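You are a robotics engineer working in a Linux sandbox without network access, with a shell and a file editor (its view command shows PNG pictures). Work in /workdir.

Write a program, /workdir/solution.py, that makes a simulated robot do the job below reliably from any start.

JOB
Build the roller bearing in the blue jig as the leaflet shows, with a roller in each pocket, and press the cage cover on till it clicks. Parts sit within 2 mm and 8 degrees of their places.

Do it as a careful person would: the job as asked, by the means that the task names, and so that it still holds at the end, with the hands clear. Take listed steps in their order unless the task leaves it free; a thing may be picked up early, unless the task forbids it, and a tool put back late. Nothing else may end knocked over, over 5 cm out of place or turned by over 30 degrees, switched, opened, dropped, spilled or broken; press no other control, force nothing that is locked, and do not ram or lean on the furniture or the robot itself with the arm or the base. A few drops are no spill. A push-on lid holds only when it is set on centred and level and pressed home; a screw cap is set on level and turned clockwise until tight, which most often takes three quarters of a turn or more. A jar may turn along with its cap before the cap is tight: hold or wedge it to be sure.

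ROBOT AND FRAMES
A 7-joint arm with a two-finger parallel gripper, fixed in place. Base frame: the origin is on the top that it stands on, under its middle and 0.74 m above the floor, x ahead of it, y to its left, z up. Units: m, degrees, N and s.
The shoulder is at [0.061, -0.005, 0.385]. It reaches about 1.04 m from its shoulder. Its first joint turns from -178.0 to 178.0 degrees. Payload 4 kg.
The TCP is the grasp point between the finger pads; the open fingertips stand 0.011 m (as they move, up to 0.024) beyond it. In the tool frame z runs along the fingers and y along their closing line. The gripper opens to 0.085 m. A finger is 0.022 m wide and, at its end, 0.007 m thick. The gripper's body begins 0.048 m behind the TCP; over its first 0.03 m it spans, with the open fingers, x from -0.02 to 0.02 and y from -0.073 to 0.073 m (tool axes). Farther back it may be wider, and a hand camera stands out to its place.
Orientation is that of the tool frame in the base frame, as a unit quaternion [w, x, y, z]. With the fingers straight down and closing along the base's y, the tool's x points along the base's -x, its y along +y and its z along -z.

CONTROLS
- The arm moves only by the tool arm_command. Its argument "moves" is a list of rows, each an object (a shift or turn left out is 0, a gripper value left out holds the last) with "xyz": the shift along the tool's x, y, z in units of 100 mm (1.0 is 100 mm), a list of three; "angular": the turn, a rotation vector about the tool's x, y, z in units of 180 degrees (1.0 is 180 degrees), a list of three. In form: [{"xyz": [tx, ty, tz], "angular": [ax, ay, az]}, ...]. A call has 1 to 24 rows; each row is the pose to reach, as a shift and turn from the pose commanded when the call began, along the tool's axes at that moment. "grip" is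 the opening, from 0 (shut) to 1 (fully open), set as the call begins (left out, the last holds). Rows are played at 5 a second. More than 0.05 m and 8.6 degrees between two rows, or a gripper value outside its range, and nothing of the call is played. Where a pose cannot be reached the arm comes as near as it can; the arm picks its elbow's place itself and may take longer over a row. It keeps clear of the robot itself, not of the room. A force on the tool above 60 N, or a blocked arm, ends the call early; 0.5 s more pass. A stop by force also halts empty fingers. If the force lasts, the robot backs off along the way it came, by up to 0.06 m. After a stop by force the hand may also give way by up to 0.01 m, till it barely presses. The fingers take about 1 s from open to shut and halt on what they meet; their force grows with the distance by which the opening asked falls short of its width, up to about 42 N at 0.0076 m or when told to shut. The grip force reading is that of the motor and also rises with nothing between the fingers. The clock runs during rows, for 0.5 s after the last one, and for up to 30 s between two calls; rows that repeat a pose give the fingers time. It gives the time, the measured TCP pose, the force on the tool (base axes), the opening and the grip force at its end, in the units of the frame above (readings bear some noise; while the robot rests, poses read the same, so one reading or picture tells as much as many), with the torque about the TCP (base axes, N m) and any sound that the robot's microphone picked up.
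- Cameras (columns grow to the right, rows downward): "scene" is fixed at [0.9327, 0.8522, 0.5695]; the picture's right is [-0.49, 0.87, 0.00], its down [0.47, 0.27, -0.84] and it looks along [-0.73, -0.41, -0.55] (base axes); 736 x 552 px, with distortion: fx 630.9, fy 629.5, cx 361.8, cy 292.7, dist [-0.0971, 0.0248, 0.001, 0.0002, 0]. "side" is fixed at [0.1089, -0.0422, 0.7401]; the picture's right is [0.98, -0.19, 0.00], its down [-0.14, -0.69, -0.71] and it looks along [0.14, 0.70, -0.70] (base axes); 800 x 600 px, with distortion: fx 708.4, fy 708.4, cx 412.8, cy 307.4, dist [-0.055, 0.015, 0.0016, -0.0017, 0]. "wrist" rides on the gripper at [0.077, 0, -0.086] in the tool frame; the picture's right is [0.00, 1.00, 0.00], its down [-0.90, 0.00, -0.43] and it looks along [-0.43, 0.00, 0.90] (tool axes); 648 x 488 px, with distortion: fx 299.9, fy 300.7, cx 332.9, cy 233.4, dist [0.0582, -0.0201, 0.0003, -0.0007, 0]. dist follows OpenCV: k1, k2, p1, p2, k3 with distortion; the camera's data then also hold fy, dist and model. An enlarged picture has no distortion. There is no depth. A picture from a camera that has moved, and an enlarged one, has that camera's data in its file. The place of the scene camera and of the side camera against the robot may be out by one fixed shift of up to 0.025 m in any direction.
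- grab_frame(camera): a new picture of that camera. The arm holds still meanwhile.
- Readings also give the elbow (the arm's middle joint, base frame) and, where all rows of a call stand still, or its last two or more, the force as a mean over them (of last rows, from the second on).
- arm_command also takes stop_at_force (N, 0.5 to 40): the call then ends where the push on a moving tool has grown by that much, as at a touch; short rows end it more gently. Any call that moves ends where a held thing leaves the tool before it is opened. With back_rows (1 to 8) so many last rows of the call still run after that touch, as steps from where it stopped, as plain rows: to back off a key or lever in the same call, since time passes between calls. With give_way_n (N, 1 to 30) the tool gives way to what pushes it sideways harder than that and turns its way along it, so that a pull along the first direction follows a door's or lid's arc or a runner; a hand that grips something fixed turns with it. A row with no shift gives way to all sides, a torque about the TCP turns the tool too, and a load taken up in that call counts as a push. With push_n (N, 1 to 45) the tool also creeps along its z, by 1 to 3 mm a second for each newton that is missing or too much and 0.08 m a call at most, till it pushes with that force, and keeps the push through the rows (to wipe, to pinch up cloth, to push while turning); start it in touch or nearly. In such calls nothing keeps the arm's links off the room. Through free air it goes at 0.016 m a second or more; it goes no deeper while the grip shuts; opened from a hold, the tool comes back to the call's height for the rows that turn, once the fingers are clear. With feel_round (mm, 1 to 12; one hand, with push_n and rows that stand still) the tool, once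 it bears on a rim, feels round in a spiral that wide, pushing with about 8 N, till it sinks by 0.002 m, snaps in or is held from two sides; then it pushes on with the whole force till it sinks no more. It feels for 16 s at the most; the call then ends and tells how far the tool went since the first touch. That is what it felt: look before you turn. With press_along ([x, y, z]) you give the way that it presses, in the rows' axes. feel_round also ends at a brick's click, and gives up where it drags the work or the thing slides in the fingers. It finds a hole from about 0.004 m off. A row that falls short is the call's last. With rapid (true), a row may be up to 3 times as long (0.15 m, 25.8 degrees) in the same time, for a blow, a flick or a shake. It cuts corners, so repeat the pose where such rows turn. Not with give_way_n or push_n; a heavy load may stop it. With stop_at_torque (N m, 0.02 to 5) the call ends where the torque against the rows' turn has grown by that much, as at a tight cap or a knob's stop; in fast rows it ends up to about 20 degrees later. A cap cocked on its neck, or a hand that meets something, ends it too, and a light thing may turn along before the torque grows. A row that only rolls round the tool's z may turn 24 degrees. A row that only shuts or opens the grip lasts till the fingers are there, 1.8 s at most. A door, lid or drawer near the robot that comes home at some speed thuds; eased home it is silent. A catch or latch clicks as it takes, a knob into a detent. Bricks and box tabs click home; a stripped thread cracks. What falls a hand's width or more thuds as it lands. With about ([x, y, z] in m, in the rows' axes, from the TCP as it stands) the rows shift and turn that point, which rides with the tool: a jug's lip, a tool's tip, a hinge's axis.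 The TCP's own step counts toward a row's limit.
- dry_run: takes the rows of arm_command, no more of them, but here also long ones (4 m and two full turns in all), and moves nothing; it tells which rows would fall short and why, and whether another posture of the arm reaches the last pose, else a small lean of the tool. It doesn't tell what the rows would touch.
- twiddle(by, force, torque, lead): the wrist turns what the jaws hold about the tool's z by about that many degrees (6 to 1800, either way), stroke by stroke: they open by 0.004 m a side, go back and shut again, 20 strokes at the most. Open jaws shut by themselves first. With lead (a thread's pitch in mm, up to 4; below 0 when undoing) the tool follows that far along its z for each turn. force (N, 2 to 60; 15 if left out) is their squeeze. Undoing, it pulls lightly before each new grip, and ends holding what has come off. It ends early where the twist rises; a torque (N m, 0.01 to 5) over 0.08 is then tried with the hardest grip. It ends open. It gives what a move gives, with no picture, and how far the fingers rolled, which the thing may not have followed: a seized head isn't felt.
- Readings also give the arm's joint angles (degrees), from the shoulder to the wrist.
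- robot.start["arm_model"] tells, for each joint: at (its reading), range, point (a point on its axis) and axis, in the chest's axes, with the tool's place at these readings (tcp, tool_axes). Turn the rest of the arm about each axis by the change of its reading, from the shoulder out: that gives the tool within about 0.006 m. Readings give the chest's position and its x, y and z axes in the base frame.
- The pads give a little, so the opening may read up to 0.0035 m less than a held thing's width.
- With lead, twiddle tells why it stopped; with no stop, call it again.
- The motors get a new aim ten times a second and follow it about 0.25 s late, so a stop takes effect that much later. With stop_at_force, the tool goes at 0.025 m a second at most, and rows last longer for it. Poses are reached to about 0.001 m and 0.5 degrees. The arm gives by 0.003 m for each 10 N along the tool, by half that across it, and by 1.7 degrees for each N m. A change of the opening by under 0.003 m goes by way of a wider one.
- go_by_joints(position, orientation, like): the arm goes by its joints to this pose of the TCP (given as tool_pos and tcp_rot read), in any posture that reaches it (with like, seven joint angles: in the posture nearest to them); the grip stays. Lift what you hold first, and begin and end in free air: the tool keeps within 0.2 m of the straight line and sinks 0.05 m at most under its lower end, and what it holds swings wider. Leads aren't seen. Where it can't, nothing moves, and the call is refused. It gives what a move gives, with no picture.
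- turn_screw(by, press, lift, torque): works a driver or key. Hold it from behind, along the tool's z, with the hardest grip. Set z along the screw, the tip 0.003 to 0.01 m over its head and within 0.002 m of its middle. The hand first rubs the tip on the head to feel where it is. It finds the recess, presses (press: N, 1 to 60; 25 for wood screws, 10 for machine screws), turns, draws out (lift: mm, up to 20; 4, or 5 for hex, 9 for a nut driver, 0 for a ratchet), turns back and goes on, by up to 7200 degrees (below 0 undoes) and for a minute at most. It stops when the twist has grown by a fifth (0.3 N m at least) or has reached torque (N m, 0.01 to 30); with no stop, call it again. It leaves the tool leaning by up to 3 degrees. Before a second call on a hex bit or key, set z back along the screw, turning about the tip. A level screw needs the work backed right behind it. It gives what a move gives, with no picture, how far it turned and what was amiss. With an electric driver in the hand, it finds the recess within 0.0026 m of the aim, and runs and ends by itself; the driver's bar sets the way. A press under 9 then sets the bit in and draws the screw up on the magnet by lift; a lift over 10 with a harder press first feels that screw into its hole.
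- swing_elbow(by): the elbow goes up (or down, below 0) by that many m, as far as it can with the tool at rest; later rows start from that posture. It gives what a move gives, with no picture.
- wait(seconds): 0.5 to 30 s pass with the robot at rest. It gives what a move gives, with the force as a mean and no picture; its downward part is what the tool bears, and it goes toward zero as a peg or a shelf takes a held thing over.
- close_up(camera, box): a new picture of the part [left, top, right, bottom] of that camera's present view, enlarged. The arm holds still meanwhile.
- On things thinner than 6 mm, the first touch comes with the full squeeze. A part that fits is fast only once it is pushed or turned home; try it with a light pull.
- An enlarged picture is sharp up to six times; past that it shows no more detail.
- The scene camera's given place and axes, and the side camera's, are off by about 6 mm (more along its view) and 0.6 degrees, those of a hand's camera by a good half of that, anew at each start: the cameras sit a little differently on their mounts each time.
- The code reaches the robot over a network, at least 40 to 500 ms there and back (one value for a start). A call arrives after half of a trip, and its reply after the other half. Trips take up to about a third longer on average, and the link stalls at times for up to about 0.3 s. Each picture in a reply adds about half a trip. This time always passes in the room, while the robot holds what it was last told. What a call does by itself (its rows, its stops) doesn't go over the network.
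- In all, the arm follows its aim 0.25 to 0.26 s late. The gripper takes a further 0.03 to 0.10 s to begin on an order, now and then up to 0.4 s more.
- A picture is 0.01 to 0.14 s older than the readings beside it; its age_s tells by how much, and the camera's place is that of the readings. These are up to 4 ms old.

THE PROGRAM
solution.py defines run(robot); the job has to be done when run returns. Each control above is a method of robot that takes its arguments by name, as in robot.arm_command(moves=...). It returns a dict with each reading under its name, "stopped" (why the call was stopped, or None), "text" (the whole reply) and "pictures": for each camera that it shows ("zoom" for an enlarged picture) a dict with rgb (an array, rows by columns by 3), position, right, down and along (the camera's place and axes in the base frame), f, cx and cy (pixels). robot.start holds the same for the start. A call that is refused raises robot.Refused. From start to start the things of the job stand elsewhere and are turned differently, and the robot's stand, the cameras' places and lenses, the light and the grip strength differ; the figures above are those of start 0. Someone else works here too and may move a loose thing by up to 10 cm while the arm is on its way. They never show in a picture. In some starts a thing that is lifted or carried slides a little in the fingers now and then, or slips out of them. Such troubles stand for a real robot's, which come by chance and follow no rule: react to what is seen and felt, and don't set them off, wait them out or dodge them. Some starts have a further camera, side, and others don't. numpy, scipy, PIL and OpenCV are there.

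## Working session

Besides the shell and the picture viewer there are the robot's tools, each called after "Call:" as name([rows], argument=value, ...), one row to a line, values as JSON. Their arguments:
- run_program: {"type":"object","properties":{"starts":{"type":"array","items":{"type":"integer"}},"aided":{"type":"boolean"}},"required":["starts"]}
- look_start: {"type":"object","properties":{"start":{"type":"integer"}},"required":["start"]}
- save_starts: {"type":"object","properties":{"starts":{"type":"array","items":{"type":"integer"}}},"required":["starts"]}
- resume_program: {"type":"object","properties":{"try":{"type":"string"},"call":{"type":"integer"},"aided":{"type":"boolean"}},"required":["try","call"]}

Start 0 reads:
time_s: 0.0
tool_pos: [0.4822, 0.2509, 0.3093]
tcp_rot: [0.0, 0.0, 1.0, 0.0]
force: [0.6, 0.8, -0.3]
wrist_torque: [-0.01, -0.01, -0.03]
grip_width: 0.0852
grip_force: 0.0
joint angles: [14.7, 31.9, -25.7, 85.0, 14.5, 66.4, 137.3]
elbow: [0.2752, 0.0534, 0.7431]
chest position: [-0.0002, 0.0001, 0.3848]
chest axes: [[1.0, 0.0004, 0.0], [-0.0004, 1.0, 0.0], [0.0, 0.0, 1.0]]
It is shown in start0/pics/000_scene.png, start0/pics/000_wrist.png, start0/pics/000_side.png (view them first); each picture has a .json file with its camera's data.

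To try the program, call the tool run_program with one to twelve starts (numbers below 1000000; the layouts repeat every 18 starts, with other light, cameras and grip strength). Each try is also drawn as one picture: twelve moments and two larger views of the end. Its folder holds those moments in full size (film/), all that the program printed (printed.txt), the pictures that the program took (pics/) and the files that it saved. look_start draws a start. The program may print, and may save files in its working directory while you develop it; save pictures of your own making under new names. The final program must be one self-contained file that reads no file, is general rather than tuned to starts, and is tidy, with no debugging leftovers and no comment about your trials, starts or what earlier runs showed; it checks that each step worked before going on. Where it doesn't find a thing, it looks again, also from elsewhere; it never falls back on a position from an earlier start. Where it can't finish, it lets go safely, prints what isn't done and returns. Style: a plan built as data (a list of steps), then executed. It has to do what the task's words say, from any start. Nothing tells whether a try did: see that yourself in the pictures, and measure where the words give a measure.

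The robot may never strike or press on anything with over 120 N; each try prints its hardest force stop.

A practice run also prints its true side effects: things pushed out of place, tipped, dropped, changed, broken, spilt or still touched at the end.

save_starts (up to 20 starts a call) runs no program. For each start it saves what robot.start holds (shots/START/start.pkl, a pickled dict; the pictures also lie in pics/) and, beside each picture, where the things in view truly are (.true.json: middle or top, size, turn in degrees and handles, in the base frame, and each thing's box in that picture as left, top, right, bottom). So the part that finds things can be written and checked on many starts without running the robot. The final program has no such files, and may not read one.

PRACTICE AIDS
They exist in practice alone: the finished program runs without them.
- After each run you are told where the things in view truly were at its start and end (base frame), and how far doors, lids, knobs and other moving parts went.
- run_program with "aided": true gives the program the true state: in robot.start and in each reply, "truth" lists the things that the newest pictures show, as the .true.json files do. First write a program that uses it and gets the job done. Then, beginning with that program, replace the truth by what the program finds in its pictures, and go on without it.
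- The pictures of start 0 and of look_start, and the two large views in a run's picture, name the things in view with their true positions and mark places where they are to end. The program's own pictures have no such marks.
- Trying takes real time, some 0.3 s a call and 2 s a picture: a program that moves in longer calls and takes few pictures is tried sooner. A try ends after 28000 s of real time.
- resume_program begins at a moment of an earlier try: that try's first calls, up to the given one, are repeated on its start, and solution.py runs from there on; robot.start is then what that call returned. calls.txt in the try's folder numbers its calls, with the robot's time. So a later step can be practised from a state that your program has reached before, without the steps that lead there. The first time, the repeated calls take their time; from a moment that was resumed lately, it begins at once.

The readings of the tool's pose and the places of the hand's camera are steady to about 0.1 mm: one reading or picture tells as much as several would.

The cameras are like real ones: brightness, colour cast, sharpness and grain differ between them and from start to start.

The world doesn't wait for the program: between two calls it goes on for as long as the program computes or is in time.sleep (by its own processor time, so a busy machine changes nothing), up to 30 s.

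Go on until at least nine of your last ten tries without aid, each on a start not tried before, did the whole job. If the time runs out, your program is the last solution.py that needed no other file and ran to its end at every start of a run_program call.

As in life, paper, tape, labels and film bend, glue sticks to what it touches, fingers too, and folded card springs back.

```bash
cd /workdir; ls -laR . | head -50; cat start0/pics/*.json; nproc; free -g
```

```text
.:
total 16
drwxr-xr-x  4 agent agent 4096 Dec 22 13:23 .
drwxr-xr-x 22 root  root  4096 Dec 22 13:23 ..
drwxr-xr-x  2 agent agent 4096 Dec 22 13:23 pics
drwxr-xr-x  3 agent agent 4096 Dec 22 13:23 start0

./pics:
total 8
drwxr-xr-x 2 agent agent 4096 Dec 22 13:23 .
drwxr-xr-x 4 agent agent 4096 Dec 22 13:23 ..

./start0:
total 12
drwxr-xr-x 3 agent agent 4096 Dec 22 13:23 .
drwxr-xr-x 4 agent agent 4096 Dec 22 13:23 ..
drwxr-xr-x 2 agent agent 4096 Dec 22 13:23 pics

./start0/pics:
total 1456
drwxr-xr-x 2 agent agent   4096 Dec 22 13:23 .
drwxr-xr-x 3 agent agent   4096 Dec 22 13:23 ..
-rw-r--r-- 1 agent agent    275 Jan  1  1970 000_scene.json
-rw-r--r-- 1 agent agent 545429 Jan  1  1970 000_scene.png
-rw-r--r-- 1 agent agent    276 Jan  1  1970 000_side.json
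-rw-r--r-- 1 agent agent 579555 Jan  1  1970 000_side.png
-rw-r--r-- 1 agent agent    274 Jan  1  1970 000_wrist.json
-rw-r--r-- 1 agent agent 339080 Jan  1  1970 000_wrist.png
{"position": [0.9327, 0.8522, 0.5695], "right": [-0.4918, 0.8707, 0.0], "down": [0.4748, 0.2681, -0.8383], "along": [-0.7299, -0.4122, -0.5452], "f": 630.9, "cx": 361.8, "cy": 292.7, "fy": 629.5, "dist": [-0.0971, 0.0248, 0.001, 0.0002, 0], "model": "radial", "age_s": 0.029}{"position": [0.1089, -0.0422, 0.7401], "right": [0.9811, -0.1936, 0.0], "down": [-0.1362, -0.6903, -0.7105], "along": [0.1376, 0.6971, -0.7037], "f": 708.4, "cx": 412.8, "cy": 307.4, "fy": 708.4, "dist": [-0.055, 0.015, 0.0016, -0.0017, 0], "model": "radial", "age_s": 0.025}{"position": [0.4063, 0.2518, 0.395], "right": [-0.0019, 1.0, -0.0014], "down": [0.9026, 0.0023, 0.4305], "along": [0.4305, -0.0005, -0.9026], "f": 299.9, "cx": 332.9, "cy": 233.4, "fy": 300.7, "dist": [0.0582, -0.0201, 0.0003, -0.0007, 0], "model": "radial", "age_s": 0.03}2
               total        used        free      shared  buff/cache   available
Mem:               3           0           3           0           0           3
Swap:              0           0           0
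```

View /workdir/start0/pics/000_scene.png

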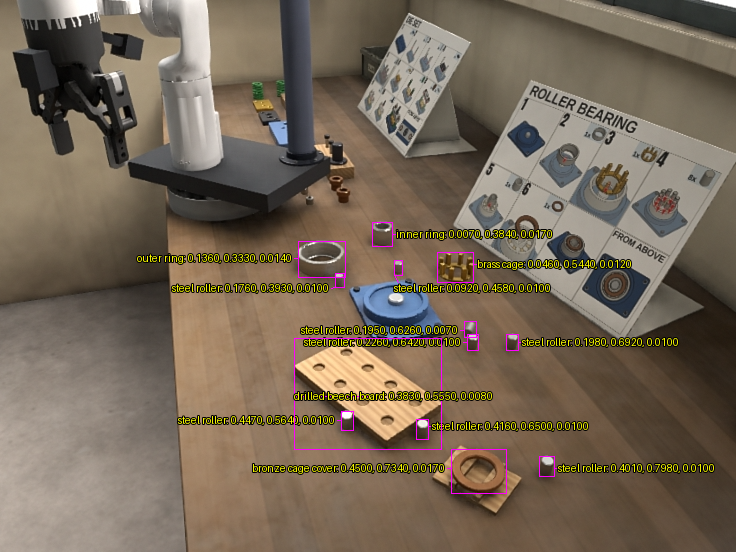

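View /workdir/start0/pics/000_wrist.png

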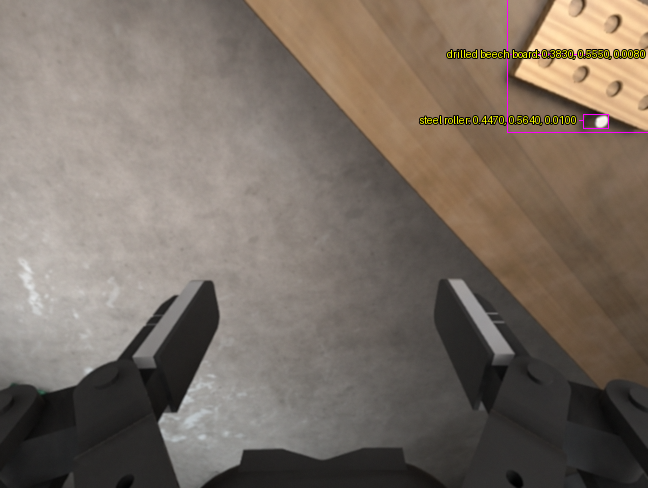

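View /workdir/start0/pics/000_side.png

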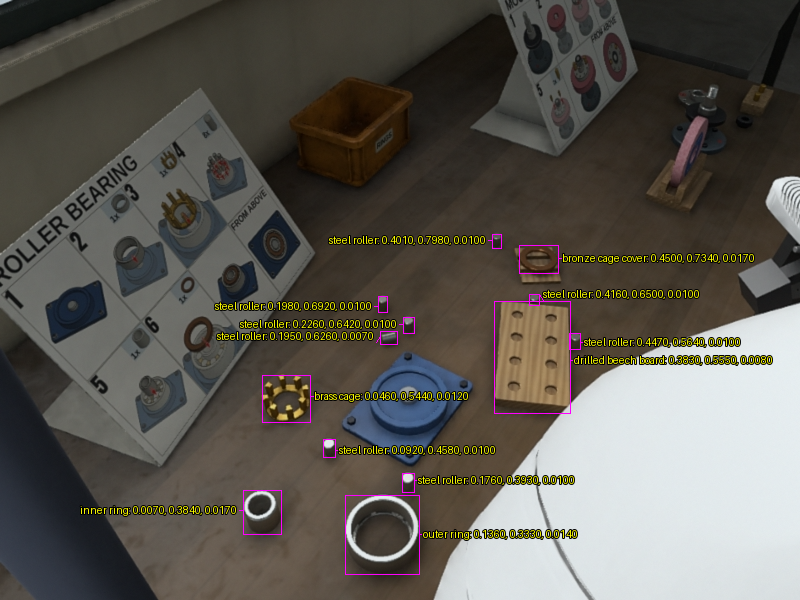

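Call:
save_starts(starts=[0,1,2,3,4,5,6,7,8,9,10,11,12,13,14,15,16,17])

```text
shots/0: start.pkl, pics/000_scene.true.json, pics/000_wrist.true.json, pics/000_side.true.json
shots/1: start.pkl, pics/000_scene.true.json, pics/000_wrist.true.json, pics/000_side.true.json
shots/2: start.pkl, pics/000_scene.true.json, pics/000_wrist.true.json, pics/000_side.true.json
shots/3: start.pkl, pics/000_scene.true.json, pics/000_wrist.true.json, pics/000_side.true.json
shots/4: start.pkl, pics/000_scene.true.json, pics/000_wrist.true.json, pics/000_side.true.json
shots/5: start.pkl, pics/000_scene.true.json, pics/000_wrist.true.json, pics/000_side.true.json
start 6: the simulator could not run this start; take another
shots/7: start.pkl, pics/000_scene.true.json, pics/000_wrist.true.json, pics/000_side.true.json
shots/8: start.pkl, pics/000_scene.true.json, pics/000_wrist.true.json, pics/000_side.true.json
shots/9: start.pkl, pics/000_scene.true.json, pics/000_wrist.true.json, pics/000_side.true.json
shots/10: start.pkl, pics/000_scene.true.json, pics/000_wrist.true.json, pics/000_side.true.json
shots/11: start.pkl, pics/000_scene.true.json, pics/000_wrist.true.json, pics/000_side.true.json
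shots/12: start.pkl, pics/000_scene.true.json, pics/000_wrist.true.json, pics/000_side.true.json
shots/13: start.pkl, pics/000_scene.true.json, pics/000_wrist.true.json, pics/000_side.true.json
shots/14: start.pkl, pics/000_scene.true.json, pics/000_wrist.true.json, pics/000_side.true.json
shots/15: start.pkl, pics/000_scene.true.json, pics/000_wrist.true.json, pics/000_side.true.json
shots/16: start.pkl, pics/000_scene.true.json, pics/000_wrist.true.json, pics/000_side.true.json
shots/17: start.pkl, pics/000_scene.true.json, pics/000_wrist.true.json, pics/000_side.true.json
```

```bash
cd /workdir; ls -R shots | head -40; cat shots/0/pics/*scene*.true.json; python3 -c "
import pickle
d=pickle.load(open('shots/0/start.pkl','rb'))
for k,v in d.items():
    if k!='pictures': print(k,v)
for k,v in d['pictures'].items(): print(k,{a:b for a,b in v.items() if a!='rgb'})
"; python3 -V; pip list 2>/dev/null
```

```text
shots:
0
1
10
11
12
13
14
15
16
17
2
3
4
5
7
8
9

shots/0:
pics
start.pkl

shots/0/pics:
000_scene.json
000_scene.png
000_scene.true.json
000_side.json
000_side.png
000_side.true.json
000_wrist.json
000_wrist.png
000_wrist.true.json

shots/1:
pics
start.pkl

shots/1/pics:
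000_scene.json
{"time_s": 0.0, "things": [{"name": "outer ring", "centre": [0.136, 0.333, 0.014], "size": [0.079, 0.079, 0.028], "yaw": -136.0, "tilt": 0, "foot_top_z": [0.0, 0.028], "box": [298, 241, 345, 277]}, {"name": "brass cage", "centre": [0.046, 0.544, 0.012], "size": [0.057, 0.057, 0.024], "yaw": 118.0, "tilt": 0, "foot_top_z": [0.0, 0.024], "box": [437, 252, 473, 282]}, {"name": "steel roller", "centre": [0.092, 0.458, 0.01], "size": [0.014, 0.014, 0.02], "yaw": -121.0, "tilt": 0, "foot_top_z": [0.0, 0.02], "box": [394, 260, 402, 275]}, {"name": "steel roller", "centre": [0.176, 0.393, 0.01], "size": [0.014, 0.014, 0.02], "yaw": 24.0, "tilt": 0, "foot_top_z": [0.0, 0.02], "box": [335, 273, 344, 287]}, {"name": "steel roller", "centre": [0.226, 0.642, 0.01], "size": [0.014, 0.014, 0.02], "yaw": -65.0, "tilt": 0, "foot_top_z": [0.0, 0.02], "box": [467, 334, 478, 350]}, {"name": "steel roller", "centre": [0.198, 0.692, 0.01], "size": [0.014, 0.014, 0.02], "yaw": -75.0, "tilt": 0, "foot_top_z": [0.0, 0.02], "box": [506, 334, 518, 350]}, {"name": "steel roller", "centre": [0.447, 0.564, 0.01], "size": [0.014, 0.014, 0.02], "yaw": 104.0, "tilt": 0, "foot_top_z": [0.0, 0.02], "box": [341, 411, 353, 430]}, {"name": "steel roller", "centre": [0.416, 0.65, 0.01], "size": [0.014, 0.014, 0.02], "yaw": 90.0, "tilt": 0, "foot_top_z": [0.0, 0.02], "box": [416, 419, 428, 439]}, {"name": "steel roller", "centre": [0.195, 0.626, 0.007], "size": [0.014, 0.014, 0.02], "yaw": -85.0, "tilt": 90, "foot_top_z": [0.0, 0.014], "box": [464, 321, 476, 337]}, {"name": "steel roller", "centre": [0.401, 0.798, 0.01], "size": [0.014, 0.014, 0.02], "yaw": 90.0, "tilt": 0, "foot_top_z": [0.0, 0.02], "box": [539, 456, 554, 476]}, {"name": "inner ring", "centre": [0.007, 0.384, 0.017], "size": [0.037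, 0.037, 0.033], "yaw": 150.0, "tilt": 0, "foot_top_z": [0.0, 0.033], "box": [372, 222, 392, 246]}, {"name": "bronze cage cover", "centre": [0.45, 0.734, 0.017], "size": [0.057, 0.057, 0.006], "yaw": 81.0, "tilt": 0, "foot_top_z": [0.014, 0.02], "box": [451, 449, 506, 493]}, {"name": "drilled beech board", "centre": [0.383, 0.555, 0.008], "size": [0.18, 0.096, 0.016], "yaw": 71.0, "tilt": 0, "foot_top_z": [0.0, 0.016], "box": [294, 338, 441, 449]}]}stopped None
text time_s: 0.0
tool_pos: [0.4822, 0.2509, 0.3093]
tcp_rot: [0.0, 0.0, 1.0, 0.0]
force: [0.6, 0.8, -0.3]
wrist_torque: [-0.01, -0.01, -0.03]
grip_width: 0.0852
grip_force: 0.0
joint angles: [14.7, 31.9, -25.7, 85.0, 14.5, 66.4, 137.3]
elbow: [0.2752, 0.0534, 0.7431]
chest position: [-0.0002, 0.0001, 0.3848]
chest axes: [[1.0, 0.0004, 0.0], [-0.0004, 1.0, 0.0], [0.0, 0.0, 1.0]]
time_s 0.0
tool_pos [0.4822, 0.2509, 0.3093]
tcp_rot [0.0, 0.0, 1.0, 0.0]
force [0.6, 0.8, -0.3]
wrist_torque [-0.01, -0.01, -0.03]
grip_width 0.0852
grip_force 0.0
joint angles [14.7, 31.9, -25.7, 85.0, 14.5, 66.4, 137.3]
elbow [0.2752, 0.0534, 0.7431]
chest position [-0.0002, 0.0001, 0.3848]
chest axes [[1.0, 0.0004, 0.0], [-0.0004, 1.0, 0.0], [0.0, 0.0, 1.0]]
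arm_model {'at': [14.67, 31.94, -25.66, 84.98, 14.48, 66.36, 137.27], 'range': [[-175.0, 175.0], [-126.0, 126.0], [-175.0, 175.0], [2.0, 145.0], [-175.0, 175.0], [-117.0, 117.0], [-175.0, 175.0]], 'point': [[0.06, 0.0, -0.1283], [0.0614, -0.0052, 0.0], [0.1706, 0.0168, 0.1786], [0.2746, 0.05, 0.3586], [0.4111, 0.1846, 0.2765], [0.4822, 0.2506, 0.234], [0.4821, 0.2507, 0.0666]], 'axis': [[0.0, 0.0, 1.0], [-0.2532, 0.9674, 0.0], [-0.5118, -0.1339, -0.8486], [-0.5837, 0.779, 0.2291], [-0.6727, -0.622, 0.4008], [-0.6789, 0.7343, 0.0], [-0.0001, -0.0001, 1.0]], 'slides': [False, False, False, False, False, False, False], 'tcp': [0.4821, 0.2507, -0.0755], 'tool_axes': [[-1.0, -0.0004, -0.0001], [-0.0004, 1.0, 0.0001], [0.0001, 0.0001, -1.0]]}
scene {'position': array([0.9327, 0.8522, 0.5695]), 'right': array([-0.4918,  0.8707,  0.    ]), 'down': array([ 0.4748,  0.2681, -0.8383]), 'along': array([-0.7299, -0.4122, -0.5452]), 'f': 630.9, 'cx': 361.8, 'cy': 292.7, 'fy': 629.5, 'dist': array([-0.0971,  0.0248,  0.001 ,  0.0002,  0.    ]), 'model': 'radial', 'age_s': 0.029}
wrist {'position': array([0.4063, 0.2518, 0.395 ]), 'right': array([-0.0019,  1.    , -0.0014]), 'down': array([0.9026, 0.0023, 0.4305]), 'along': array([ 4.305e-01, -5.000e-04, -9.026e-01]), 'f': 299.9, 'cx': 332.9, 'cy': 233.4, 'fy': 300.7, 'dist': array([ 0.0582, -0.0201,  0.0003, -0.0007,  0.    ]), 'model': 'radial', 'age_s': 0.03}
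side {'position': array([ 0.1089, -0.0422,  0.7401]), 'right': array([ 0.9811, -0.1936,  0.    ]), 'down': array([-0.1362, -0.6903, -0.7105]), 'along': array([ 0.1376,  0.6971, -0.7037]), 'f': 708.4, 'cx': 412.8, 'cy': 307.4, 'fy': 708.4, 'dist': array([-0.055 ,  0.015 ,  0.0016, -0.0017,  0.    ]), 'model': 'radial', 'age_s': 0.025}
Python 3.13.15
```

```bash
cd /workdir; cat > /tmp/m.py <<'E'
import pickle,json,glob,numpy as np,cv2
S=[0,1,2,3,4,5,7,8,9,10,11,12,13,14,15,16,17]
for s in S:
    d=pickle.load(open(f'shots/{s}/start.pkl','rb'))
    print('==',s,d['tool_pos'],d['tcp_rot'],d['joint angles'],d['chest position'],d['chest axes'][0])
    for c,p in d['pictures'].items(): print('  ',c,p['position'],p['along'],p['rgb'].shape,p['f'])
    T={}
    for f in glob.glob(f'shots/{s}/pics/*.true.json'):
        for t in json.load(open(f))['things']:
            T[(t['name'],tuple(t['centre']))]=t
    for k in sorted(T): t=T[k]; print('    ',t['name'],t['centre'],t['size'],t['yaw'],t['tilt'])
for cam in ['scene','side']:
  for j in range(0,len(S),6):
    ims=[cv2.resize(cv2.imread(f'shots/{s}/pics/000_{cam}.png'),(666,500)) for s in S[j:j+6]]
    while len(ims)<6: ims.append(ims[0]*0)
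    cv2.imwrite(f'/tmp/{cam}{j}.png',np.vstack([np.hstack(ims[:3]),np.hstack(ims[3:])]))
E
python3 /tmp/m.py; python3 -c "
import cv2,scipy,numpy,PIL;print(cv2.__version__,scipy.__version__,numpy.__version__)
import importlib
for m in ['torch','sklearn','skimage','matplotlib','numba','mujoco']:
    try: importlib.import_module(m);print(m,'yes')
    except Exception as e: print(m,'no')
"; which gcc g++
```

```text
== 0 [0.4822, 0.2509, 0.3093] [0.0, 0.0, 1.0, 0.0] [14.7, 31.9, -25.7, 85.0, 14.5, 66.4, 137.3] [-0.0002, 0.0001, 0.3848] [1.0, 0.0004, 0.0]
   scene [0.9327 0.8522 0.5695] [-0.7299 -0.4122 -0.5452] (552, 736, 3) 630.9
   wrist [0.4063 0.2518 0.395 ] [ 4.305e-01 -5.000e-04 -9.026e-01] (488, 648, 3) 299.9
   side [ 0.1089 -0.0422  0.7401] [ 0.1376  0.6971 -0.7037] (600, 800, 3) 708.4
     brass cage [0.046, 0.544, 0.012] [0.057, 0.057, 0.024] 118.0 0
     bronze cage cover [0.45, 0.734, 0.017] [0.057, 0.057, 0.006] 81.0 0
     drilled beech board [0.383, 0.555, 0.008] [0.18, 0.096, 0.016] 71.0 0
     inner ring [0.007, 0.384, 0.017] [0.037, 0.037, 0.033] 150.0 0
     outer ring [0.136, 0.333, 0.014] [0.079, 0.079, 0.028] -136.0 0
     steel roller [0.092, 0.458, 0.01] [0.014, 0.014, 0.02] -121.0 0
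     steel roller [0.176, 0.393, 0.01] [0.014, 0.014, 0.02] 24.0 0
     steel roller [0.195, 0.626, 0.007] [0.014, 0.014, 0.02] -85.0 90
     steel roller [0.198, 0.692, 0.01] [0.014, 0.014, 0.02] -75.0 0
     steel roller [0.226, 0.642, 0.01] [0.014, 0.014, 0.02] -65.0 0
     steel roller [0.401, 0.798, 0.01] [0.014, 0.014, 0.02] 90.0 0
     steel roller [0.416, 0.65, 0.01] [0.014, 0.014, 0.02] 90.0 0
     steel roller [0.447, 0.564, 0.01] [0.014, 0.014, 0.02] 104.0 0
== 1 [0.46, 0.0007, 0.3428] [0.001, 0.001, 1.0, 0.0] [-47.4, 37.0, -77.5, 98.1, 37.3, 76.0, 142.4] [0.0, -0.0001, 0.3848] [1.0, -0.0002, 0.0]
   scene [-0.0982 -0.5443  0.6947] [ 0.5873  0.406  -0.7002] (552, 736, 3) 601.3
   wrist [0.383  0.0017 0.4288] [ 0.4313 -0.0015 -0.9022] (488, 648, 3) 299.9
   side [ 0.4515 -0.4169  0.9917] [ 0.0148  0.2444 -0.9696] (600, 800, 3) 699.4
     brass cage [0.115, -0.231, 0.012] [0.057, 0.057, 0.024] 0.0 0
     bronze cage cover [0.77, -0.182, 0.017] [0.057, 0.057, 0.006] 1.0 0
     drilled beech board [0.61, -0.188, 0.008] [0.18, 0.096, 0.016] 0.0 0
     inner ring [0.368, -0.32, 0.017] [0.037, 0.037, 0.033] -148.0 0
     leaflet [0.46, 0.162, 0.133] [0.42, 0.193, 0.265] -9.0 0
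     outer ring [0.362, -0.042, 0.014] [0.079, 0.079, 0.028] 50.0 0
     steel roller [0.26, -0.173, 0.01] [0.014, 0.014, 0.02] 61.0 0
     steel roller [0.271, -0.21, 0.01] [0.014, 0.014, 0.02] 29.0 0
     steel roller [0.3, -0.267, 0.01] [0.014, 0.014, 0.02] 74.0 0
     steel roller [0.363, -0.14, 0.018] [0.014, 0.014, 0.02] -21.0 0
     steel roller [0.446, -0.225, 0.018] [0.014, 0.014, 0.02] -124.0 0
     steel roller [0.512, -0.252, 0.01] [0.014, 0.014, 0.02] -155.0 0
     steel roller [0.587, -0.099, 0.01] [0.014, 0.014, 0.02] 20.0 0
     steel roller [0.834, -0.226, 0.01] [0.014, 0.014, 0.02] 25.0 0
== 2 [0.5262, -0.1372, 0.2856] [0.001, 0.0, 1.0, 0.0] [10.2, 34.5, 43.1, 90.3, -25.3, 65.2, -141.4] [0.0002, 0.0001, 0.3847] [1.0, -0.0002, 0.0]
   scene [ 1.0586 -0.3621  0.7131] [-0.5403  0.5347 -0.6497] (552, 736, 3) 691.4
   wrist [ 0.4493 -0.1362  0.3713] [ 4.309e-01 -8.000e-04 -9.024e-01] (488, 648, 3) 299.9
   side [ 0.5366 -0.1706  0.982 ] [ 0.0443  0.3654 -0.9298] (600, 800, 3) 769.8
     brass cage [0.335, 0.101, 0.012] [0.057, 0.057, 0.024] -57.0 0
     bronze cage cover [0.883, 0.156, 0.017] [0.057, 0.057, 0.006] -16.0 0
     inner ring [0.375, 0.267, 0.017] [0.037, 0.037, 0.033] 13.0 0
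     outer ring [0.627, 0.338, 0.014] [0.079, 0.079, 0.028] 70.0 0
     steel roller [0.411, 0.36, 0.01] [0.014, 0.014, 0.02] -128.0 0
     steel roller [0.443, 0.32, 0.01] [0.014, 0.014, 0.02] -76.0 0
     steel roller [0.448, 0.251, 0.018] [0.014, 0.014, 0.02] -108.0 0
     steel roller [0.473, 0.335, 0.01] [0.014, 0.014, 0.02] 77.0 0
     steel roller [0.474, 0.166, 0.018] [0.014, 0.014, 0.02] -107.0 0
     steel roller [0.512, 0.31, 0.01] [0.014, 0.014, 0.02] 124.0 0
     steel roller [0.611, 0.137, 0.01] [0.014, 0.014, 0.02] 38.0 0
     steel roller [0.663, 0.121, 0.01] [0.014, 0.014, 0.02] 102.0 0
== 3 [0.2818, -0.3782, 0.3363] [0.0, 0.0, 1.0, 0.0] [-56.9, 21.2, 4.1, 93.5, -1.6, 65.4, -118.6] [0.0001, -0.0001, 0.3849] [1.0, -0.0002, 0.0]
   scene [ 1.078  -0.5514  0.6191] [-0.7356  0.3009 -0.6069] (552, 736, 3) 608.8
   wrist [ 0.2037 -0.3778  0.4221] [ 4.303e-01 -3.000e-04 -9.027e-01] (488, 648, 3) 299.9
   side [-0.047  -0.741   0.6173] [ 0.5354  0.5222 -0.6638] (600, 800, 3) 712.9
     brass cage [0.305, -0.363, 0.012] [0.057, 0.057, 0.024] -115.0 0
     bronze cage cover [0.727, -0.175, 0.017] [0.057, 0.057, 0.006] -2.0 0
     inner ring [0.208, -0.076, 0.017] [0.037, 0.037, 0.033] 29.0 0
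     outer ring [0.168, -0.326, 0.014] [0.079, 0.079, 0.028] -104.0 0
     steel roller [0.29, -0.211, 0.018] [0.014, 0.014, 0.02] 67.0 0
     steel roller [0.427, -0.356, 0.01] [0.014, 0.014, 0.02] -26.0 0
     steel roller [0.434, -0.288, 0.01] [0.014, 0.014, 0.02] -156.0 0
     steel roller [0.48, -0.186, 0.01] [0.014, 0.014, 0.02] 9.0 0
     steel roller [0.571, -0.164, 0.01] [0.014, 0.014, 0.02] -97.0 0
     steel roller [0.586, -0.105, 0.01] [0.014, 0.014, 0.02] -25.0 0
     steel roller [0.628, -0.328, 0.01] [0.014, 0.014, 0.02] -96.0 0
     steel roller [0.779, -0.222, 0.01] [0.014, 0.014, 0.02] -83.0 0
== 4 [0.5022, -0.2076, 0.3025] [0.0, 0.0, 1.0, 0.0] [-8.2, 30.7, 27.0, 87.7, -14.8, 65.2, -141.9] [0.0001, 0.0001, 0.3848] [1.0, 0.0, 0.0]
   scene [ 1.2609 -0.4792  0.6652] [-0.738   0.164  -0.6545] (552, 736, 3) 678.3
   wrist [ 0.4261 -0.2088  0.3881] [ 4.315e-01  3.000e-04 -9.021e-01] (488, 648, 3) 299.9
   side [ 0.5129 -0.6283  0.9495] [ 0.0927  0.3644 -0.9266] (600, 800, 3) 675.0
     brass cage [0.372, -0.371, 0.012] [0.057, 0.057, 0.024] -62.0 0
     bronze cage cover [0.839, -0.34, 0.017] [0.057, 0.057, 0.006] -30.0 0
     drilled beech board [0.66, -0.238, 0.008] [0.18, 0.096, 0.016] 0.0 0
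     inner ring [0.428, -0.119, 0.017] [0.037, 0.037, 0.033] -68.0 0
     leaflet [0.444, 0.073, 0.133] [0.42, 0.193, 0.265] 11.0 0
     outer ring [0.578, -0.376, 0.014] [0.079, 0.079, 0.028] 159.0 0
     steel roller [0.395, -0.207, 0.018] [0.014, 0.014, 0.02] -108.0 0
     steel roller [0.454, -0.352, 0.01] [0.014, 0.014, 0.02] 116.0 0
     steel roller [0.531, -0.134, 0.01] [0.014, 0.014, 0.02] -77.0 0
     steel roller [0.602, -0.145, 0.01] [0.014, 0.014, 0.02] 173.0 0
     steel roller [0.662, -0.335, 0.01] [0.014, 0.014, 0.02] 158.0 0
     steel roller [0.745, -0.159, 0.01] [0.014, 0.014, 0.02] -101.0 0
     steel roller [0.826, -0.165, 0.01] [0.014, 0.014, 0.02] 2.0 0
     steel roller [0.879, -0.222, 0.01] [0.014, 0.014, 0.02] 165.0 0
== 5 [0.2115, 0.4449, 0.3367] [0.0, 0.0, 1.0, 0.0] [68.4, 25.4, -4.0, 87.0, 1.8, 67.7, 107.3] [-0.0002, -0.0, 0.3848] [1.0, -0.0002, 0.0]
   scene [ 0.0886 -0.3162  0.7667] [ 0.5107  0.5363 -0.672 ] (552, 736, 3) 704.0
   wrist [0.1329 0.4448 0.4226] [ 4.303e-01 -9.000e-04 -9.027e-01] (488, 648, 3) 299.9
   side [ 1.4139 -0.1567  0.3442] [-0.8995  0.3489 -0.263 ] (600, 800, 3) 769.8
     black press shank [-0.061, 0.267, 0.046] [0.044, 0.044, 0.053] 0.0 0
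     brass cage [0.413, 0.097, 0.012] [0.057, 0.057, 0.024] 131.0 0
     bronze cage cover [0.817, 0.084, 0.017] [0.057, 0.057, 0.006] -20.0 0
     bronze guide bush [0.025, 0.242, 0.013] [0.028, 0.028, 0.026] 0.0 0
     bronze guide bush [0.087, 0.242, 0.013] [0.028, 0.028, 0.026] 0.0 0
     inner ring [0.39, 0.201, 0.017] [0.037, 0.037, 0.033] -150.0 0
     leaflet [0.564, 0.485, 0.133] [0.42, 0.193, 0.265] 3.0 0
     outer ring [0.378, 0.315, 0.014] [0.079, 0.079, 0.028] 174.0 0
     steel roller [0.552, 0.243, 0.018] [0.014, 0.014, 0.02] -178.0 0
     steel roller [0.571, 0.148, 0.01] [0.014, 0.014, 0.02] -7.0 0
     steel roller [0.595, 0.225, 0.01] [0.014, 0.014, 0.02] 15.0 0
     steel roller [0.693, 0.275, 0.01] [0.014, 0.014, 0.02] 113.0 0
     steel roller [0.703, 0.126, 0.01] [0.014, 0.014, 0.02] 151.0 0
     steel roller [0.723, 0.313, 0.01] [0.014, 0.014, 0.02] 133.0 0
     steel roller [0.905, 0.275, 0.01] [0.014, 0.014, 0.02] -88.0 0
     steel roller [0.948, 0.142, 0.01] [0.014, 0.014, 0.02] -139.0 0
== 7 [0.3167, -0.2841, 0.2779] [0.0, 0.0, 1.0, 0.0] [-45.1, 18.8, 3.9, 109.6, -1.6, 51.6, -130.3] [0.0001, 0.0001, 0.3847] [1.0, -0.0002, 0.0]
   scene [ 1.1497 -0.4886  0.6798] [-0.6709  0.2462 -0.6995] (552, 736, 3) 559.9
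   wrist [ 0.2409 -0.2841  0.3639] [ 0.4303 -0.0015 -0.9027] (488, 648, 3) 299.9
   side [ 0.4628 -0.5256  0.9645] [ 0.1185  0.3172 -0.9409] (600, 800, 3) 643.7
     brass cage [0.209, -0.221, 0.012] [0.057, 0.057, 0.024] -66.0 0
     bronze cage cover [0.849, -0.304, 0.017] [0.057, 0.057, 0.006] 30.0 0
     bronze guide bush [-0.025, -0.208, 0.013] [0.028, 0.028, 0.026] 0.0 0
     bronze guide bush [0.037, -0.208, 0.013] [0.028, 0.028, 0.026] 0.0 0
     inner ring [0.3, -0.255, 0.017] [0.037, 0.037, 0.033] -146.0 0
     outer ring [0.368, -0.091, 0.014] [0.079, 0.079, 0.028] -142.0 0
     round die insert [-0.025, -0.278, 0.007] [0.016, 0.016, 0.014] 0.0 0
     round die insert [0.03, -0.278, 0.007] [0.016, 0.016, 0.014] 0.0 0
     steel roller [0.455, -0.165, 0.01] [0.014, 0.014, 0.02] 173.0 0
     steel roller [0.531, -0.113, 0.01] [0.014, 0.014, 0.02] 148.0 0
     steel roller [0.558, -0.311, 0.01] [0.014, 0.014, 0.02] 128.0 0
     steel roller [0.564, -0.347, 0.01] [0.014, 0.014, 0.02] 3.0 0
     steel roller [0.622, -0.15, 0.01] [0.014, 0.014, 0.02] 97.0 0
     steel roller [0.624, -0.341, 0.01] [0.014, 0.014, 0.02] -30.0 0
     steel roller [0.643, -0.109, 0.01] [0.014, 0.014, 0.02] 19.0 0
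     steel roller [0.792, -0.144, 0.01] [0.014, 0.014, 0.02] 20.0 0
== 8 [0.4758, 0.263, 0.3549] [0.0, 0.0, 1.0, 0.0] [20.4, 28.6, -19.0, 79.9, 9.4, 72.9, 140.0] [-0.0, 0.0001, 0.3847] [1.0, -0.0002, 0.0]
   scene [ 1.0262 -0.1949  0.778 ] [-0.5647  0.3562 -0.7444] (552, 736, 3) 616.5
   wrist [0.4003 0.2629 0.4405] [ 0.4306  0.0015 -0.9026] (488, 648, 3) 299.9
   side [ 0.413  -0.0579  1.0097] [ 0.0572  0.2015 -0.9778] (600, 800, 3) 769.8
     brass cage [0.28, 0.364, 0.012] [0.057, 0.057, 0.024] 167.0 0
     bronze cage cover [0.798, 0.13, 0.017] [0.057, 0.057, 0.006] -18.0 0
     drilled beech board [0.6, 0.202, 0.008] [0.18, 0.096, 0.016] -3.0 0
     inner ring [0.285, 0.204, 0.017] [0.037, 0.037, 0.033] -151.0 0
     leaflet [0.364, 0.552, 0.133] [0.42, 0.193, 0.265] -9.0 0
     outer ring [0.471, 0.345, 0.014] [0.079, 0.079, 0.028] -50.0 0
     steel roller [0.372, 0.147, 0.007] [0.014, 0.014, 0.02] 177.0 90
     steel roller [0.491, 0.165, 0.01] [0.014, 0.014, 0.02] 11.0 0
     steel roller [0.584, 0.306, 0.01] [0.014, 0.014, 0.02] 91.0 0
     steel roller [0.626, 0.095, 0.01] [0.014, 0.014, 0.02] 101.0 0
     steel roller [0.673, 0.286, 0.01] [0.014, 0.014, 0.02] -5.0 0
     steel roller [0.701, 0.24, 0.01] [0.014, 0.014, 0.02] 66.0 0
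     steel roller [0.711, 0.303, 0.01] [0.014, 0.014, 0.02] 33.0 0
     steel roller [0.835, 0.256, 0.01] [0.014, 0.014, 0.02] -71.0 0
== 9 [0.4487, 0.0918, 0.2572] [0.0, 0.0, 1.0, 0.0] [-20.7, 31.5, -48.9, 107.1, 28.9, 54.6, 138.6] [-0.0, 0.0001, 0.3847] [1.0, -0.0002, 0.0]
   scene [ 0.0181 -0.6672  0.8169] [ 0.4439  0.4321 -0.785 ] (552, 736, 3) 651.2
   wrist [0.3705 0.0915 0.3428] [ 4.308e-01 -6.000e-04 -9.025e-01] (488, 648, 3) 299.9
   side [ 1.1451 -0.6379  0.6661] [-0.7407  0.3192 -0.5912] (600, 800, 3) 719.8
     brass cage [0.264, -0.029, 0.012] [0.057, 0.057, 0.024] -139.0 0
     bronze cage cover [0.745, -0.288, 0.017] [0.057, 0.057, 0.006] -8.0 0
     drilled beech board [0.564, -0.159, 0.008] [0.18, 0.096, 0.016] -5.0 0
     inner ring [0.275, -0.301, 0.017] [0.037, 0.037, 0.033] 161.0 0
     leaflet [0.364, 0.156, 0.133] [0.42, 0.193, 0.265] 1.0 0
     outer ring [0.289, -0.406, 0.014] [0.079, 0.079, 0.028] 123.0 0
     small orange bin [0.79, 0.232, 0.05] [0.2, 0.15, 0.1] 4.0 0
     steel roller [0.354, -0.104, 0.01] [0.014, 0.014, 0.02] -91.0 0
     steel roller [0.373, -0.258, 0.01] [0.014, 0.014, 0.02] 133.0 0
     steel roller [0.439, -0.199, 0.01] [0.014, 0.014, 0.02] -25.0 0
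     steel roller [0.485, -0.042, 0.01] [0.014, 0.014, 0.02] -175.0 0
     steel roller [0.556, -0.317, 0.01] [0.014, 0.014, 0.02] 153.0 0
     steel roller [0.616, -0.301, 0.01] [0.014, 0.014, 0.02] 149.0 0
     steel roller [0.671, -0.139, 0.01] [0.014, 0.014, 0.02] -172.0 0
     steel roller [0.759, -0.121, 0.01] [0.014, 0.014, 0.02] -91.0 0
== 10 [0.413, 0.17, 0.3337] [0.0, 0.0, 1.0, 0.0] [-6.3, 21.0, -42.9, 101.1, 15.7, 64.0, 138.3] [-0.0, 0.0, 0.3847] [1.0, -0.0002, 0.0]
   scene [ 1.304  -0.3934  0.4767] [-0.7626  0.5164 -0.3897] (552, 736, 3) 704.0
   wrist [0.3346 0.1707 0.4196] [ 4.304e-01 -7.000e-04 -9.027e-01] (488, 648, 3) 299.9
   side [ 0.6663 -0.1366  1.05  ] [-0.0342  0.2861 -0.9576] (600, 800, 3) 598.4
     brass cage [0.415, 0.354, 0.012] [0.057, 0.057, 0.024] 58.0 0
     bronze cage cover [0.896, 0.082, 0.017] [0.057, 0.057, 0.006] -30.0 0
     drilled beech board [0.71, 0.212, 0.008] [0.18, 0.096, 0.016] 0.0 0
     inner ring [0.366, 0.198, 0.017] [0.037, 0.037, 0.033] 99.0 0
     leaflet [0.479, 0.543, 0.133] [0.42, 0.193, 0.265] -10.0 0
     outer ring [0.657, 0.033, 0.014] [0.079, 0.079, 0.028] 137.0 0
     steel roller [0.519, 0.355, 0.01] [0.014, 0.014, 0.02] -69.0 0
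     steel roller [0.527, 0.111, 0.01] [0.014, 0.014, 0.02] 156.0 0
     steel roller [0.57, 0.08, 0.01] [0.014, 0.014, 0.02] -72.0 0
     steel roller [0.583, 0.22, 0.01] [0.014, 0.014, 0.02] 120.0 0
     steel roller [0.618, 0.342, 0.01] [0.014, 0.014, 0.02] 121.0 0
     steel roller [0.751, 0.15, 0.01] [0.014, 0.014, 0.02] -32.0 0
     steel roller [0.818, 0.162, 0.01] [0.014, 0.014, 0.02] 158.0 0
     steel roller [0.844, 0.268, 0.01] [0.014, 0.014, 0.02] 67.0 0
== 11 [0.433, -0.3282, 0.2841] [0.0, 0.0, 1.0, 0.0] [-37.9, 31.5, 5.7, 87.0, -3.4, 61.6, -135.6] [0.0001, -0.0001, 0.3851] [1.0, 0.0, 0.0]
   scene [ 0.7523 -0.719   0.8966] [-0.2684  0.4787 -0.836 ] (552, 736, 3) 659.0
   wrist [ 0.3559 -0.3274  0.3698] [ 4.311e-01 -9.000e-04 -9.024e-01] (488, 648, 3) 299.9
   side [ 0.665  -0.0318  1.0173] [-0.1944 -0.1675 -0.9665] (600, 800, 3) 708.2
     brass cage [0.225, -0.093, 0.012] [0.057, 0.057, 0.024] -75.0 0
     bronze cage cover [0.759, -0.359, 0.017] [0.057, 0.057, 0.006] 26.0 0
     drilled beech board [0.61, -0.238, 0.008] [0.18, 0.096, 0.016] 0.0 0
     inner ring [0.193, -0.224, 0.017] [0.037, 0.037, 0.033] -133.0 0
     outer ring [0.401, -0.097, 0.014] [0.079, 0.079, 0.028] 35.0 0
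     ribbed beech block [0.759, -0.359, 0.007] [0.08, 0.06, 0.014] 26.0 0
     steel roller [0.362, -0.326, 0.01] [0.014, 0.014, 0.02] 178.0 0
     steel roller [0.455, -0.212, 0.018] [0.014, 0.014, 0.02] -115.0 0
     steel roller [0.537, -0.146, 0.01] [0.014, 0.014, 0.02] 166.0 0
     steel roller [0.608, -0.351, 0.01] [0.014, 0.014, 0.02] 61.0 0
     steel roller [0.633, -0.3, 0.01] [0.014, 0.014, 0.02] -153.0 0
     steel roller [0.652, -0.139, 0.01] [0.014, 0.014, 0.02] -103.0 0
     steel roller [0.712, -0.164, 0.01] [0.014, 0.014, 0.02] 8.0 0
     steel roller [0.817, -0.17, 0.01] [0.014, 0.014, 0.02] -49.0 0
== 12 [0.503, 0.2525, 0.2692] [0.0, 0.0, 1.0, 0.0] [12.7, 37.5, -28.4, 84.5, 19.0, 62.8, 135.1] [-0.0001, 0.0, 0.3849] [1.0, -0.0002, 0.0]
   scene [ 0.8746 -0.3351  0.7209] [-0.5011  0.5869 -0.636 ] (552, 736, 3) 704.0
   wrist [0.4274 0.2529 0.355 ] [ 0.4303  0.001  -0.9026] (488, 648, 3) 299.9
   side [ 1.4996 -0.2908  0.4862] [-0.8855  0.3643 -0.2884] (600, 800, 3) 769.8
     brass cage [0.258, 0.36, 0.012] [0.057, 0.057, 0.024] -109.0 0
     bronze cage cover [0.655, 0.243, 0.017] [0.057, 0.057, 0.006] 26.0 0
     drilled beech board [0.493, 0.27, 0.008] [0.18, 0.096, 0.016] 8.0 0
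     inner ring [0.344, 0.109, 0.017] [0.037, 0.037, 0.033] -150.0 0
     leaflet [0.268, 0.569, 0.133] [0.42, 0.193, 0.265] -3.0 0
     outer ring [0.104, 0.319, 0.014] [0.079, 0.079, 0.028] -52.0 0
     ribbed beech block [0.655, 0.243, 0.007] [0.08, 0.06, 0.014] 26.0 0
     steel roller [0.246, 0.196, 0.018] [0.014, 0.014, 0.02] -3.0 0
     steel roller [0.428, 0.105, 0.01] [0.014, 0.014, 0.02] -174.0 0
     steel roller [0.554, 0.221, 0.01] [0.014, 0.014, 0.02] -27.0 0
     steel roller [0.589, 0.116, 0.01] [0.014, 0.014, 0.02] 59.0 0
     steel roller [0.62, 0.32, 0.01] [0.014, 0.014, 0.02] -120.0 0
     steel roller [0.677, 0.142, 0.01] [0.014, 0.014, 0.02] 33.0 0
     steel roller [0.735, 0.19, 0.01] [0.014, 0.014, 0.02] 21.0 0
     steel roller [0.765, 0.24, 0.01] [0.014, 0.014, 0.02] -143.0 0
== 13 [0.174, -0.4256, 0.3522] [0.0, 0.0, 1.0, 0.0] [-71.8, 20.6, 4.7, 91.2, -1.8, 68.3, -103.2] [-0.0001, -0.0, 0.3849] [1.0, -0.0002, 0.0]
   scene [ 0.8839 -0.6198  0.836 ] [-0.4763  0.3272 -0.8161] (552, 736, 3) 600.8
   wrist [ 0.0975 -0.4268  0.4384] [ 0.4303  0.0011 -0.9027] (488, 648, 3) 299.9
   side [ 0.197  -0.3959  0.9451] [ 0.2993  0.1439 -0.9432] (600, 800, 3) 729.9
     brass cage [0.453, -0.11, 0.012] [0.057, 0.057, 0.024] -120.0 0
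     bronze cage cover [0.794, -0.144, 0.017] [0.057, 0.057, 0.006] 13.0 0
     bronze guide bush [-0.013, -0.208, 0.013] [0.028, 0.028, 0.026] 0.0 0
     inner ring [0.191, -0.244, 0.017] [0.037, 0.037, 0.033] 109.0 0
     outer ring [0.338, -0.373, 0.014] [0.079, 0.079, 0.028] -67.0 0
     round die insert [-0.02, -0.278, 0.007] [0.016, 0.016, 0.014] 0.0 0
     steel roller [0.282, -0.151, 0.01] [0.014, 0.014, 0.02] 46.0 0
     steel roller [0.297, -0.188, 0.01] [0.014, 0.014, 0.02] 78.0 0
     steel roller [0.357, -0.12, 0.01] [0.014, 0.014, 0.02] 36.0 0
     steel roller [0.539, -0.322, 0.01] [0.014, 0.014, 0.02] 130.0 0
     steel roller [0.556, -0.163, 0.01] [0.014, 0.014, 0.02] -165.0 0
     steel roller [0.618, -0.161, 0.01] [0.014, 0.014, 0.02] 151.0 0
     steel roller [0.68, -0.299, 0.01] [0.014, 0.014, 0.02] 77.0 0
     steel roller [0.8, -0.32, 0.01] [0.014, 0.014, 0.02] -48.0 0
== 14 [0.5433, 0.0215, 0.2568] [0.001, 0.001, 1.0, 0.0] [-30.8, 46.1, -59.4, 90.6, 42.0, 67.9, 142.6] [-0.0001, 0.0001, 0.3848] [1.0, -0.0002, 0.0]
   scene [ 1.13   -0.6784  0.6656] [-0.6699  0.4553 -0.5865] (552, 736, 3) 687.7
   wrist [0.4653 0.0215 0.3426] [ 4.316e-01  4.000e-04 -9.021e-01] (488, 648, 3) 299.9
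   side [-0.1764 -0.3694  0.6647] [ 0.7671  0.1771 -0.6166] (600, 800, 3) 674.5
     brass cage [0.457, -0.327, 0.012] [0.057, 0.057, 0.024] 118.0 0
     bronze cage cover [0.689, -0.075, 0.017] [0.057, 0.057, 0.006] -13.0 0
     drilled beech board [0.61, -0.188, 0.008] [0.18, 0.096, 0.016] 0.0 0
     inner ring [0.287, -0.1, 0.017] [0.037, 0.037, 0.033] 43.0 0
     leaflet [0.362, 0.127, 0.133] [0.42, 0.193, 0.265] 2.0 0
     outer ring [0.259, -0.284, 0.014] [0.079, 0.079, 0.028] -76.0 0
     ribbed beech block [0.689, -0.075, 0.007] [0.08, 0.06, 0.014] -13.0 0
     small orange bin [0.84, 0.232, 0.05] [0.2, 0.15, 0.1] 4.0 0
     steel roller [0.336, -0.179, 0.018] [0.014, 0.014, 0.02] 94.0 0
     steel roller [0.42, -0.117, 0.01] [0.014, 0.014, 0.02] -125.0 0
     steel roller [0.512, -0.075, 0.01] [0.014, 0.014, 0.02] 86.0 0
     steel roller [0.567, -0.05, 0.01] [0.014, 0.014, 0.02] -145.0 0
     steel roller [0.594, -0.289, 0.01] [0.014, 0.014, 0.02] -64.0 0
     steel roller [0.758, -0.146, 0.01] [0.014, 0.014, 0.02] -7.0 0
     steel roller [0.773, -0.277, 0.01] [0.014, 0.014, 0.02] -11.0 0
     steel roller [0.861, -0.182, 0.01] [0.014, 0.014, 0.02] -32.0 0
== 15 [0.3991, 0.3257, 0.2751] [0.0, 0.0, 1.0, 0.0] [37.7, 29.6, -9.0, 93.0, 5.2, 57.9, 131.6] [0.0001, -0.0, 0.385] [1.0, 0.0, 0.0]
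   scene [ 0.4909 -0.1571  0.9641] [ 0.0875  0.3951 -0.9144] (552, 736, 3) 653.9
   wrist [0.3214 0.3248 0.361 ] [ 4.306e-01 -3.000e-04 -9.025e-01] (488, 648, 3) 299.9
   side [0.6501 0.4932 0.9634] [-0.0673 -0.3417 -0.9374] (600, 800, 3) 643.5
     brass cage [0.333, 0.368, 0.012] [0.057, 0.057, 0.024] 144.0 0
     bronze cage cover [0.9, 0.154, 0.017] [0.057, 0.057, 0.006] -22.0 0
     bronze guide bush [0.087, 0.242, 0.013] [0.028, 0.028, 0.026] 0.0 0
     drilled beech board [0.71, 0.212, 0.008] [0.18, 0.096, 0.016] 0.0 0
     inner ring [0.217, 0.047, 0.017] [0.037, 0.037, 0.033] 37.0 0
     leaflet [0.547, 0.562, 0.133] [0.42, 0.193, 0.265] 5.0 0
     outer ring [0.316, 0.204, 0.014] [0.079, 0.079, 0.028] -141.0 0
     steel roller [0.393, 0.296, 0.01] [0.014, 0.014, 0.02] -29.0 0
     steel roller [0.537, 0.145, 0.01] [0.014, 0.014, 0.02] 150.0 0
     steel roller [0.605, 0.355, 0.01] [0.014, 0.014, 0.02] -176.0 0
     steel roller [0.644, 0.301, 0.01] [0.014, 0.014, 0.02] 36.0 0
     steel roller [0.719, 0.107, 0.01] [0.014, 0.014, 0.02] -2.0 0
     steel roller [0.753, 0.137, 0.01] [0.014, 0.014, 0.02] 56.0 0
     steel roller [0.859, 0.188, 0.01] [0.014, 0.014, 0.02] 91.0 0
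     steel roller [0.941, 0.275, 0.01] [0.014, 0.014, 0.02] 16.0 0
== 16 [0.4808, 0.2532, 0.3302] [0.0, 0.0, 1.0, 0.0] [13.8, 31.1, -27.8, 82.7, 14.9, 69.9, 136.6] [0.0001, 0.0, 0.3848] [1.0, 0.0, 0.0]
   scene [ 1.119  -0.0281  0.7378] [-0.6394  0.2208 -0.7365] (552, 736, 3) 658.1
   wrist [0.4026 0.2529 0.4161] [ 4.304e-01  5.000e-04 -9.026e-01] (488, 648, 3) 299.9
   side [0.6775 0.3407 0.9524] [-0.17   -0.1375 -0.9758] (600, 800, 3) 710.3
     brass cage [0.345, 0.226, 0.012] [0.057, 0.057, 0.024] -147.0 0
     bronze cage cover [0.764, 0.324, 0.017] [0.057, 0.057, 0.006] -4.0 0
     drilled beech board [0.71, 0.212, 0.008] [0.18, 0.096, 0.016] 0.0 0
     inner ring [0.384, 0.023, 0.017] [0.037, 0.037, 0.033] 132.0 0
     leaflet [0.497, 0.547, 0.133] [0.42, 0.193, 0.265] 9.0 0
     outer ring [0.61, 0.345, 0.014] [0.079, 0.079, 0.028] -57.0 0
     ribbed beech block [0.764, 0.324, 0.007] [0.08, 0.06, 0.014] -4.0 0
     steel roller [0.414, 0.334, 0.01] [0.014, 0.014, 0.02] -173.0 0
     steel roller [0.529, 0.347, 0.01] [0.014, 0.014, 0.02] 149.0 0
     steel roller [0.531, 0.269, 0.018] [0.014, 0.014, 0.02] 101.0 0
     steel roller [0.538, 0.11, 0.01] [0.014, 0.014, 0.02] 42.0 0
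     steel roller [0.558, 0.196, 0.018] [0.014, 0.014, 0.02] -31.0 0
     steel roller [0.693, 0.124, 0.01] [0.014, 0.014, 0.02] -157.0 0
     steel roller [0.751, 0.135, 0.01] [0.014, 0.014, 0.02] 17.0 0
     steel roller [0.861, 0.258, 0.01] [0.014, 0.014, 0.02] 8.0 0
== 17 [0.3687, -0.3737, 0.3149] [0.0, 0.0, 1.0, 0.0] [-47.7, 28.2, 4.4, 86.5, -2.3, 65.4, -127.4] [-0.0001, -0.0001, 0.3849] [1.0, -0.0002, 0.0]
   scene [ 1.0606 -0.7987  0.6329] [-0.5933  0.5584 -0.5798] (552, 736, 3) 616.6
   wrist [ 0.2906 -0.373   0.4006] [ 0.4313 -0.001  -0.9022] (488, 648, 3) 299.9
   side [ 0.5697 -0.6255  0.9724] [-0.0023  0.333  -0.9429] (600, 800, 3) 727.4
     brass cage [0.296, -0.194, 0.012] [0.057, 0.057, 0.024] -74.0 0
     bronze cage cover [0.771, -0.374, 0.017] [0.057, 0.057, 0.006] 0.0 0
     inner ring [0.173, -0.35, 0.017] [0.037, 0.037, 0.033] 51.0 0
     outer ring [0.34, -0.356, 0.014] [0.079, 0.079, 0.028] 61.0 0
     steel roller [0.417, -0.16, 0.01] [0.014, 0.014, 0.02] 118.0 0
     steel roller [0.424, -0.347, 0.01] [0.014, 0.014, 0.02] -107.0 0
     steel roller [0.435, -0.123, 0.01] [0.014, 0.014, 0.02] -141.0 0
     steel roller [0.45, -0.301, 0.01] [0.014, 0.014, 0.02] 74.0 0
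     steel roller [0.559, -0.173, 0.01] [0.014, 0.014, 0.02] -36.0 0
     steel roller [0.703, -0.269, 0.01] [0.014, 0.014, 0.02] 41.0 0
     steel roller [0.704, -0.359, 0.01] [0.014, 0.014, 0.02] -76.0 0
     steel roller [0.89, -0.245, 0.01] [0.014, 0.014, 0.02] -116.0 0
4.12.0 1.16.1 2.3.5
torch no
sklearn no
skimage no
matplotlib no
numba no
mujoco yeswhich: no gcc in (/usr/local/sbin:/usr/local/bin:/usr/sbin:/usr/bin:/sbin:/bin)
which: no g++ in (/usr/local/sbin:/usr/local/bin:/usr/sbin:/usr/bin:/sbin:/bin)
```

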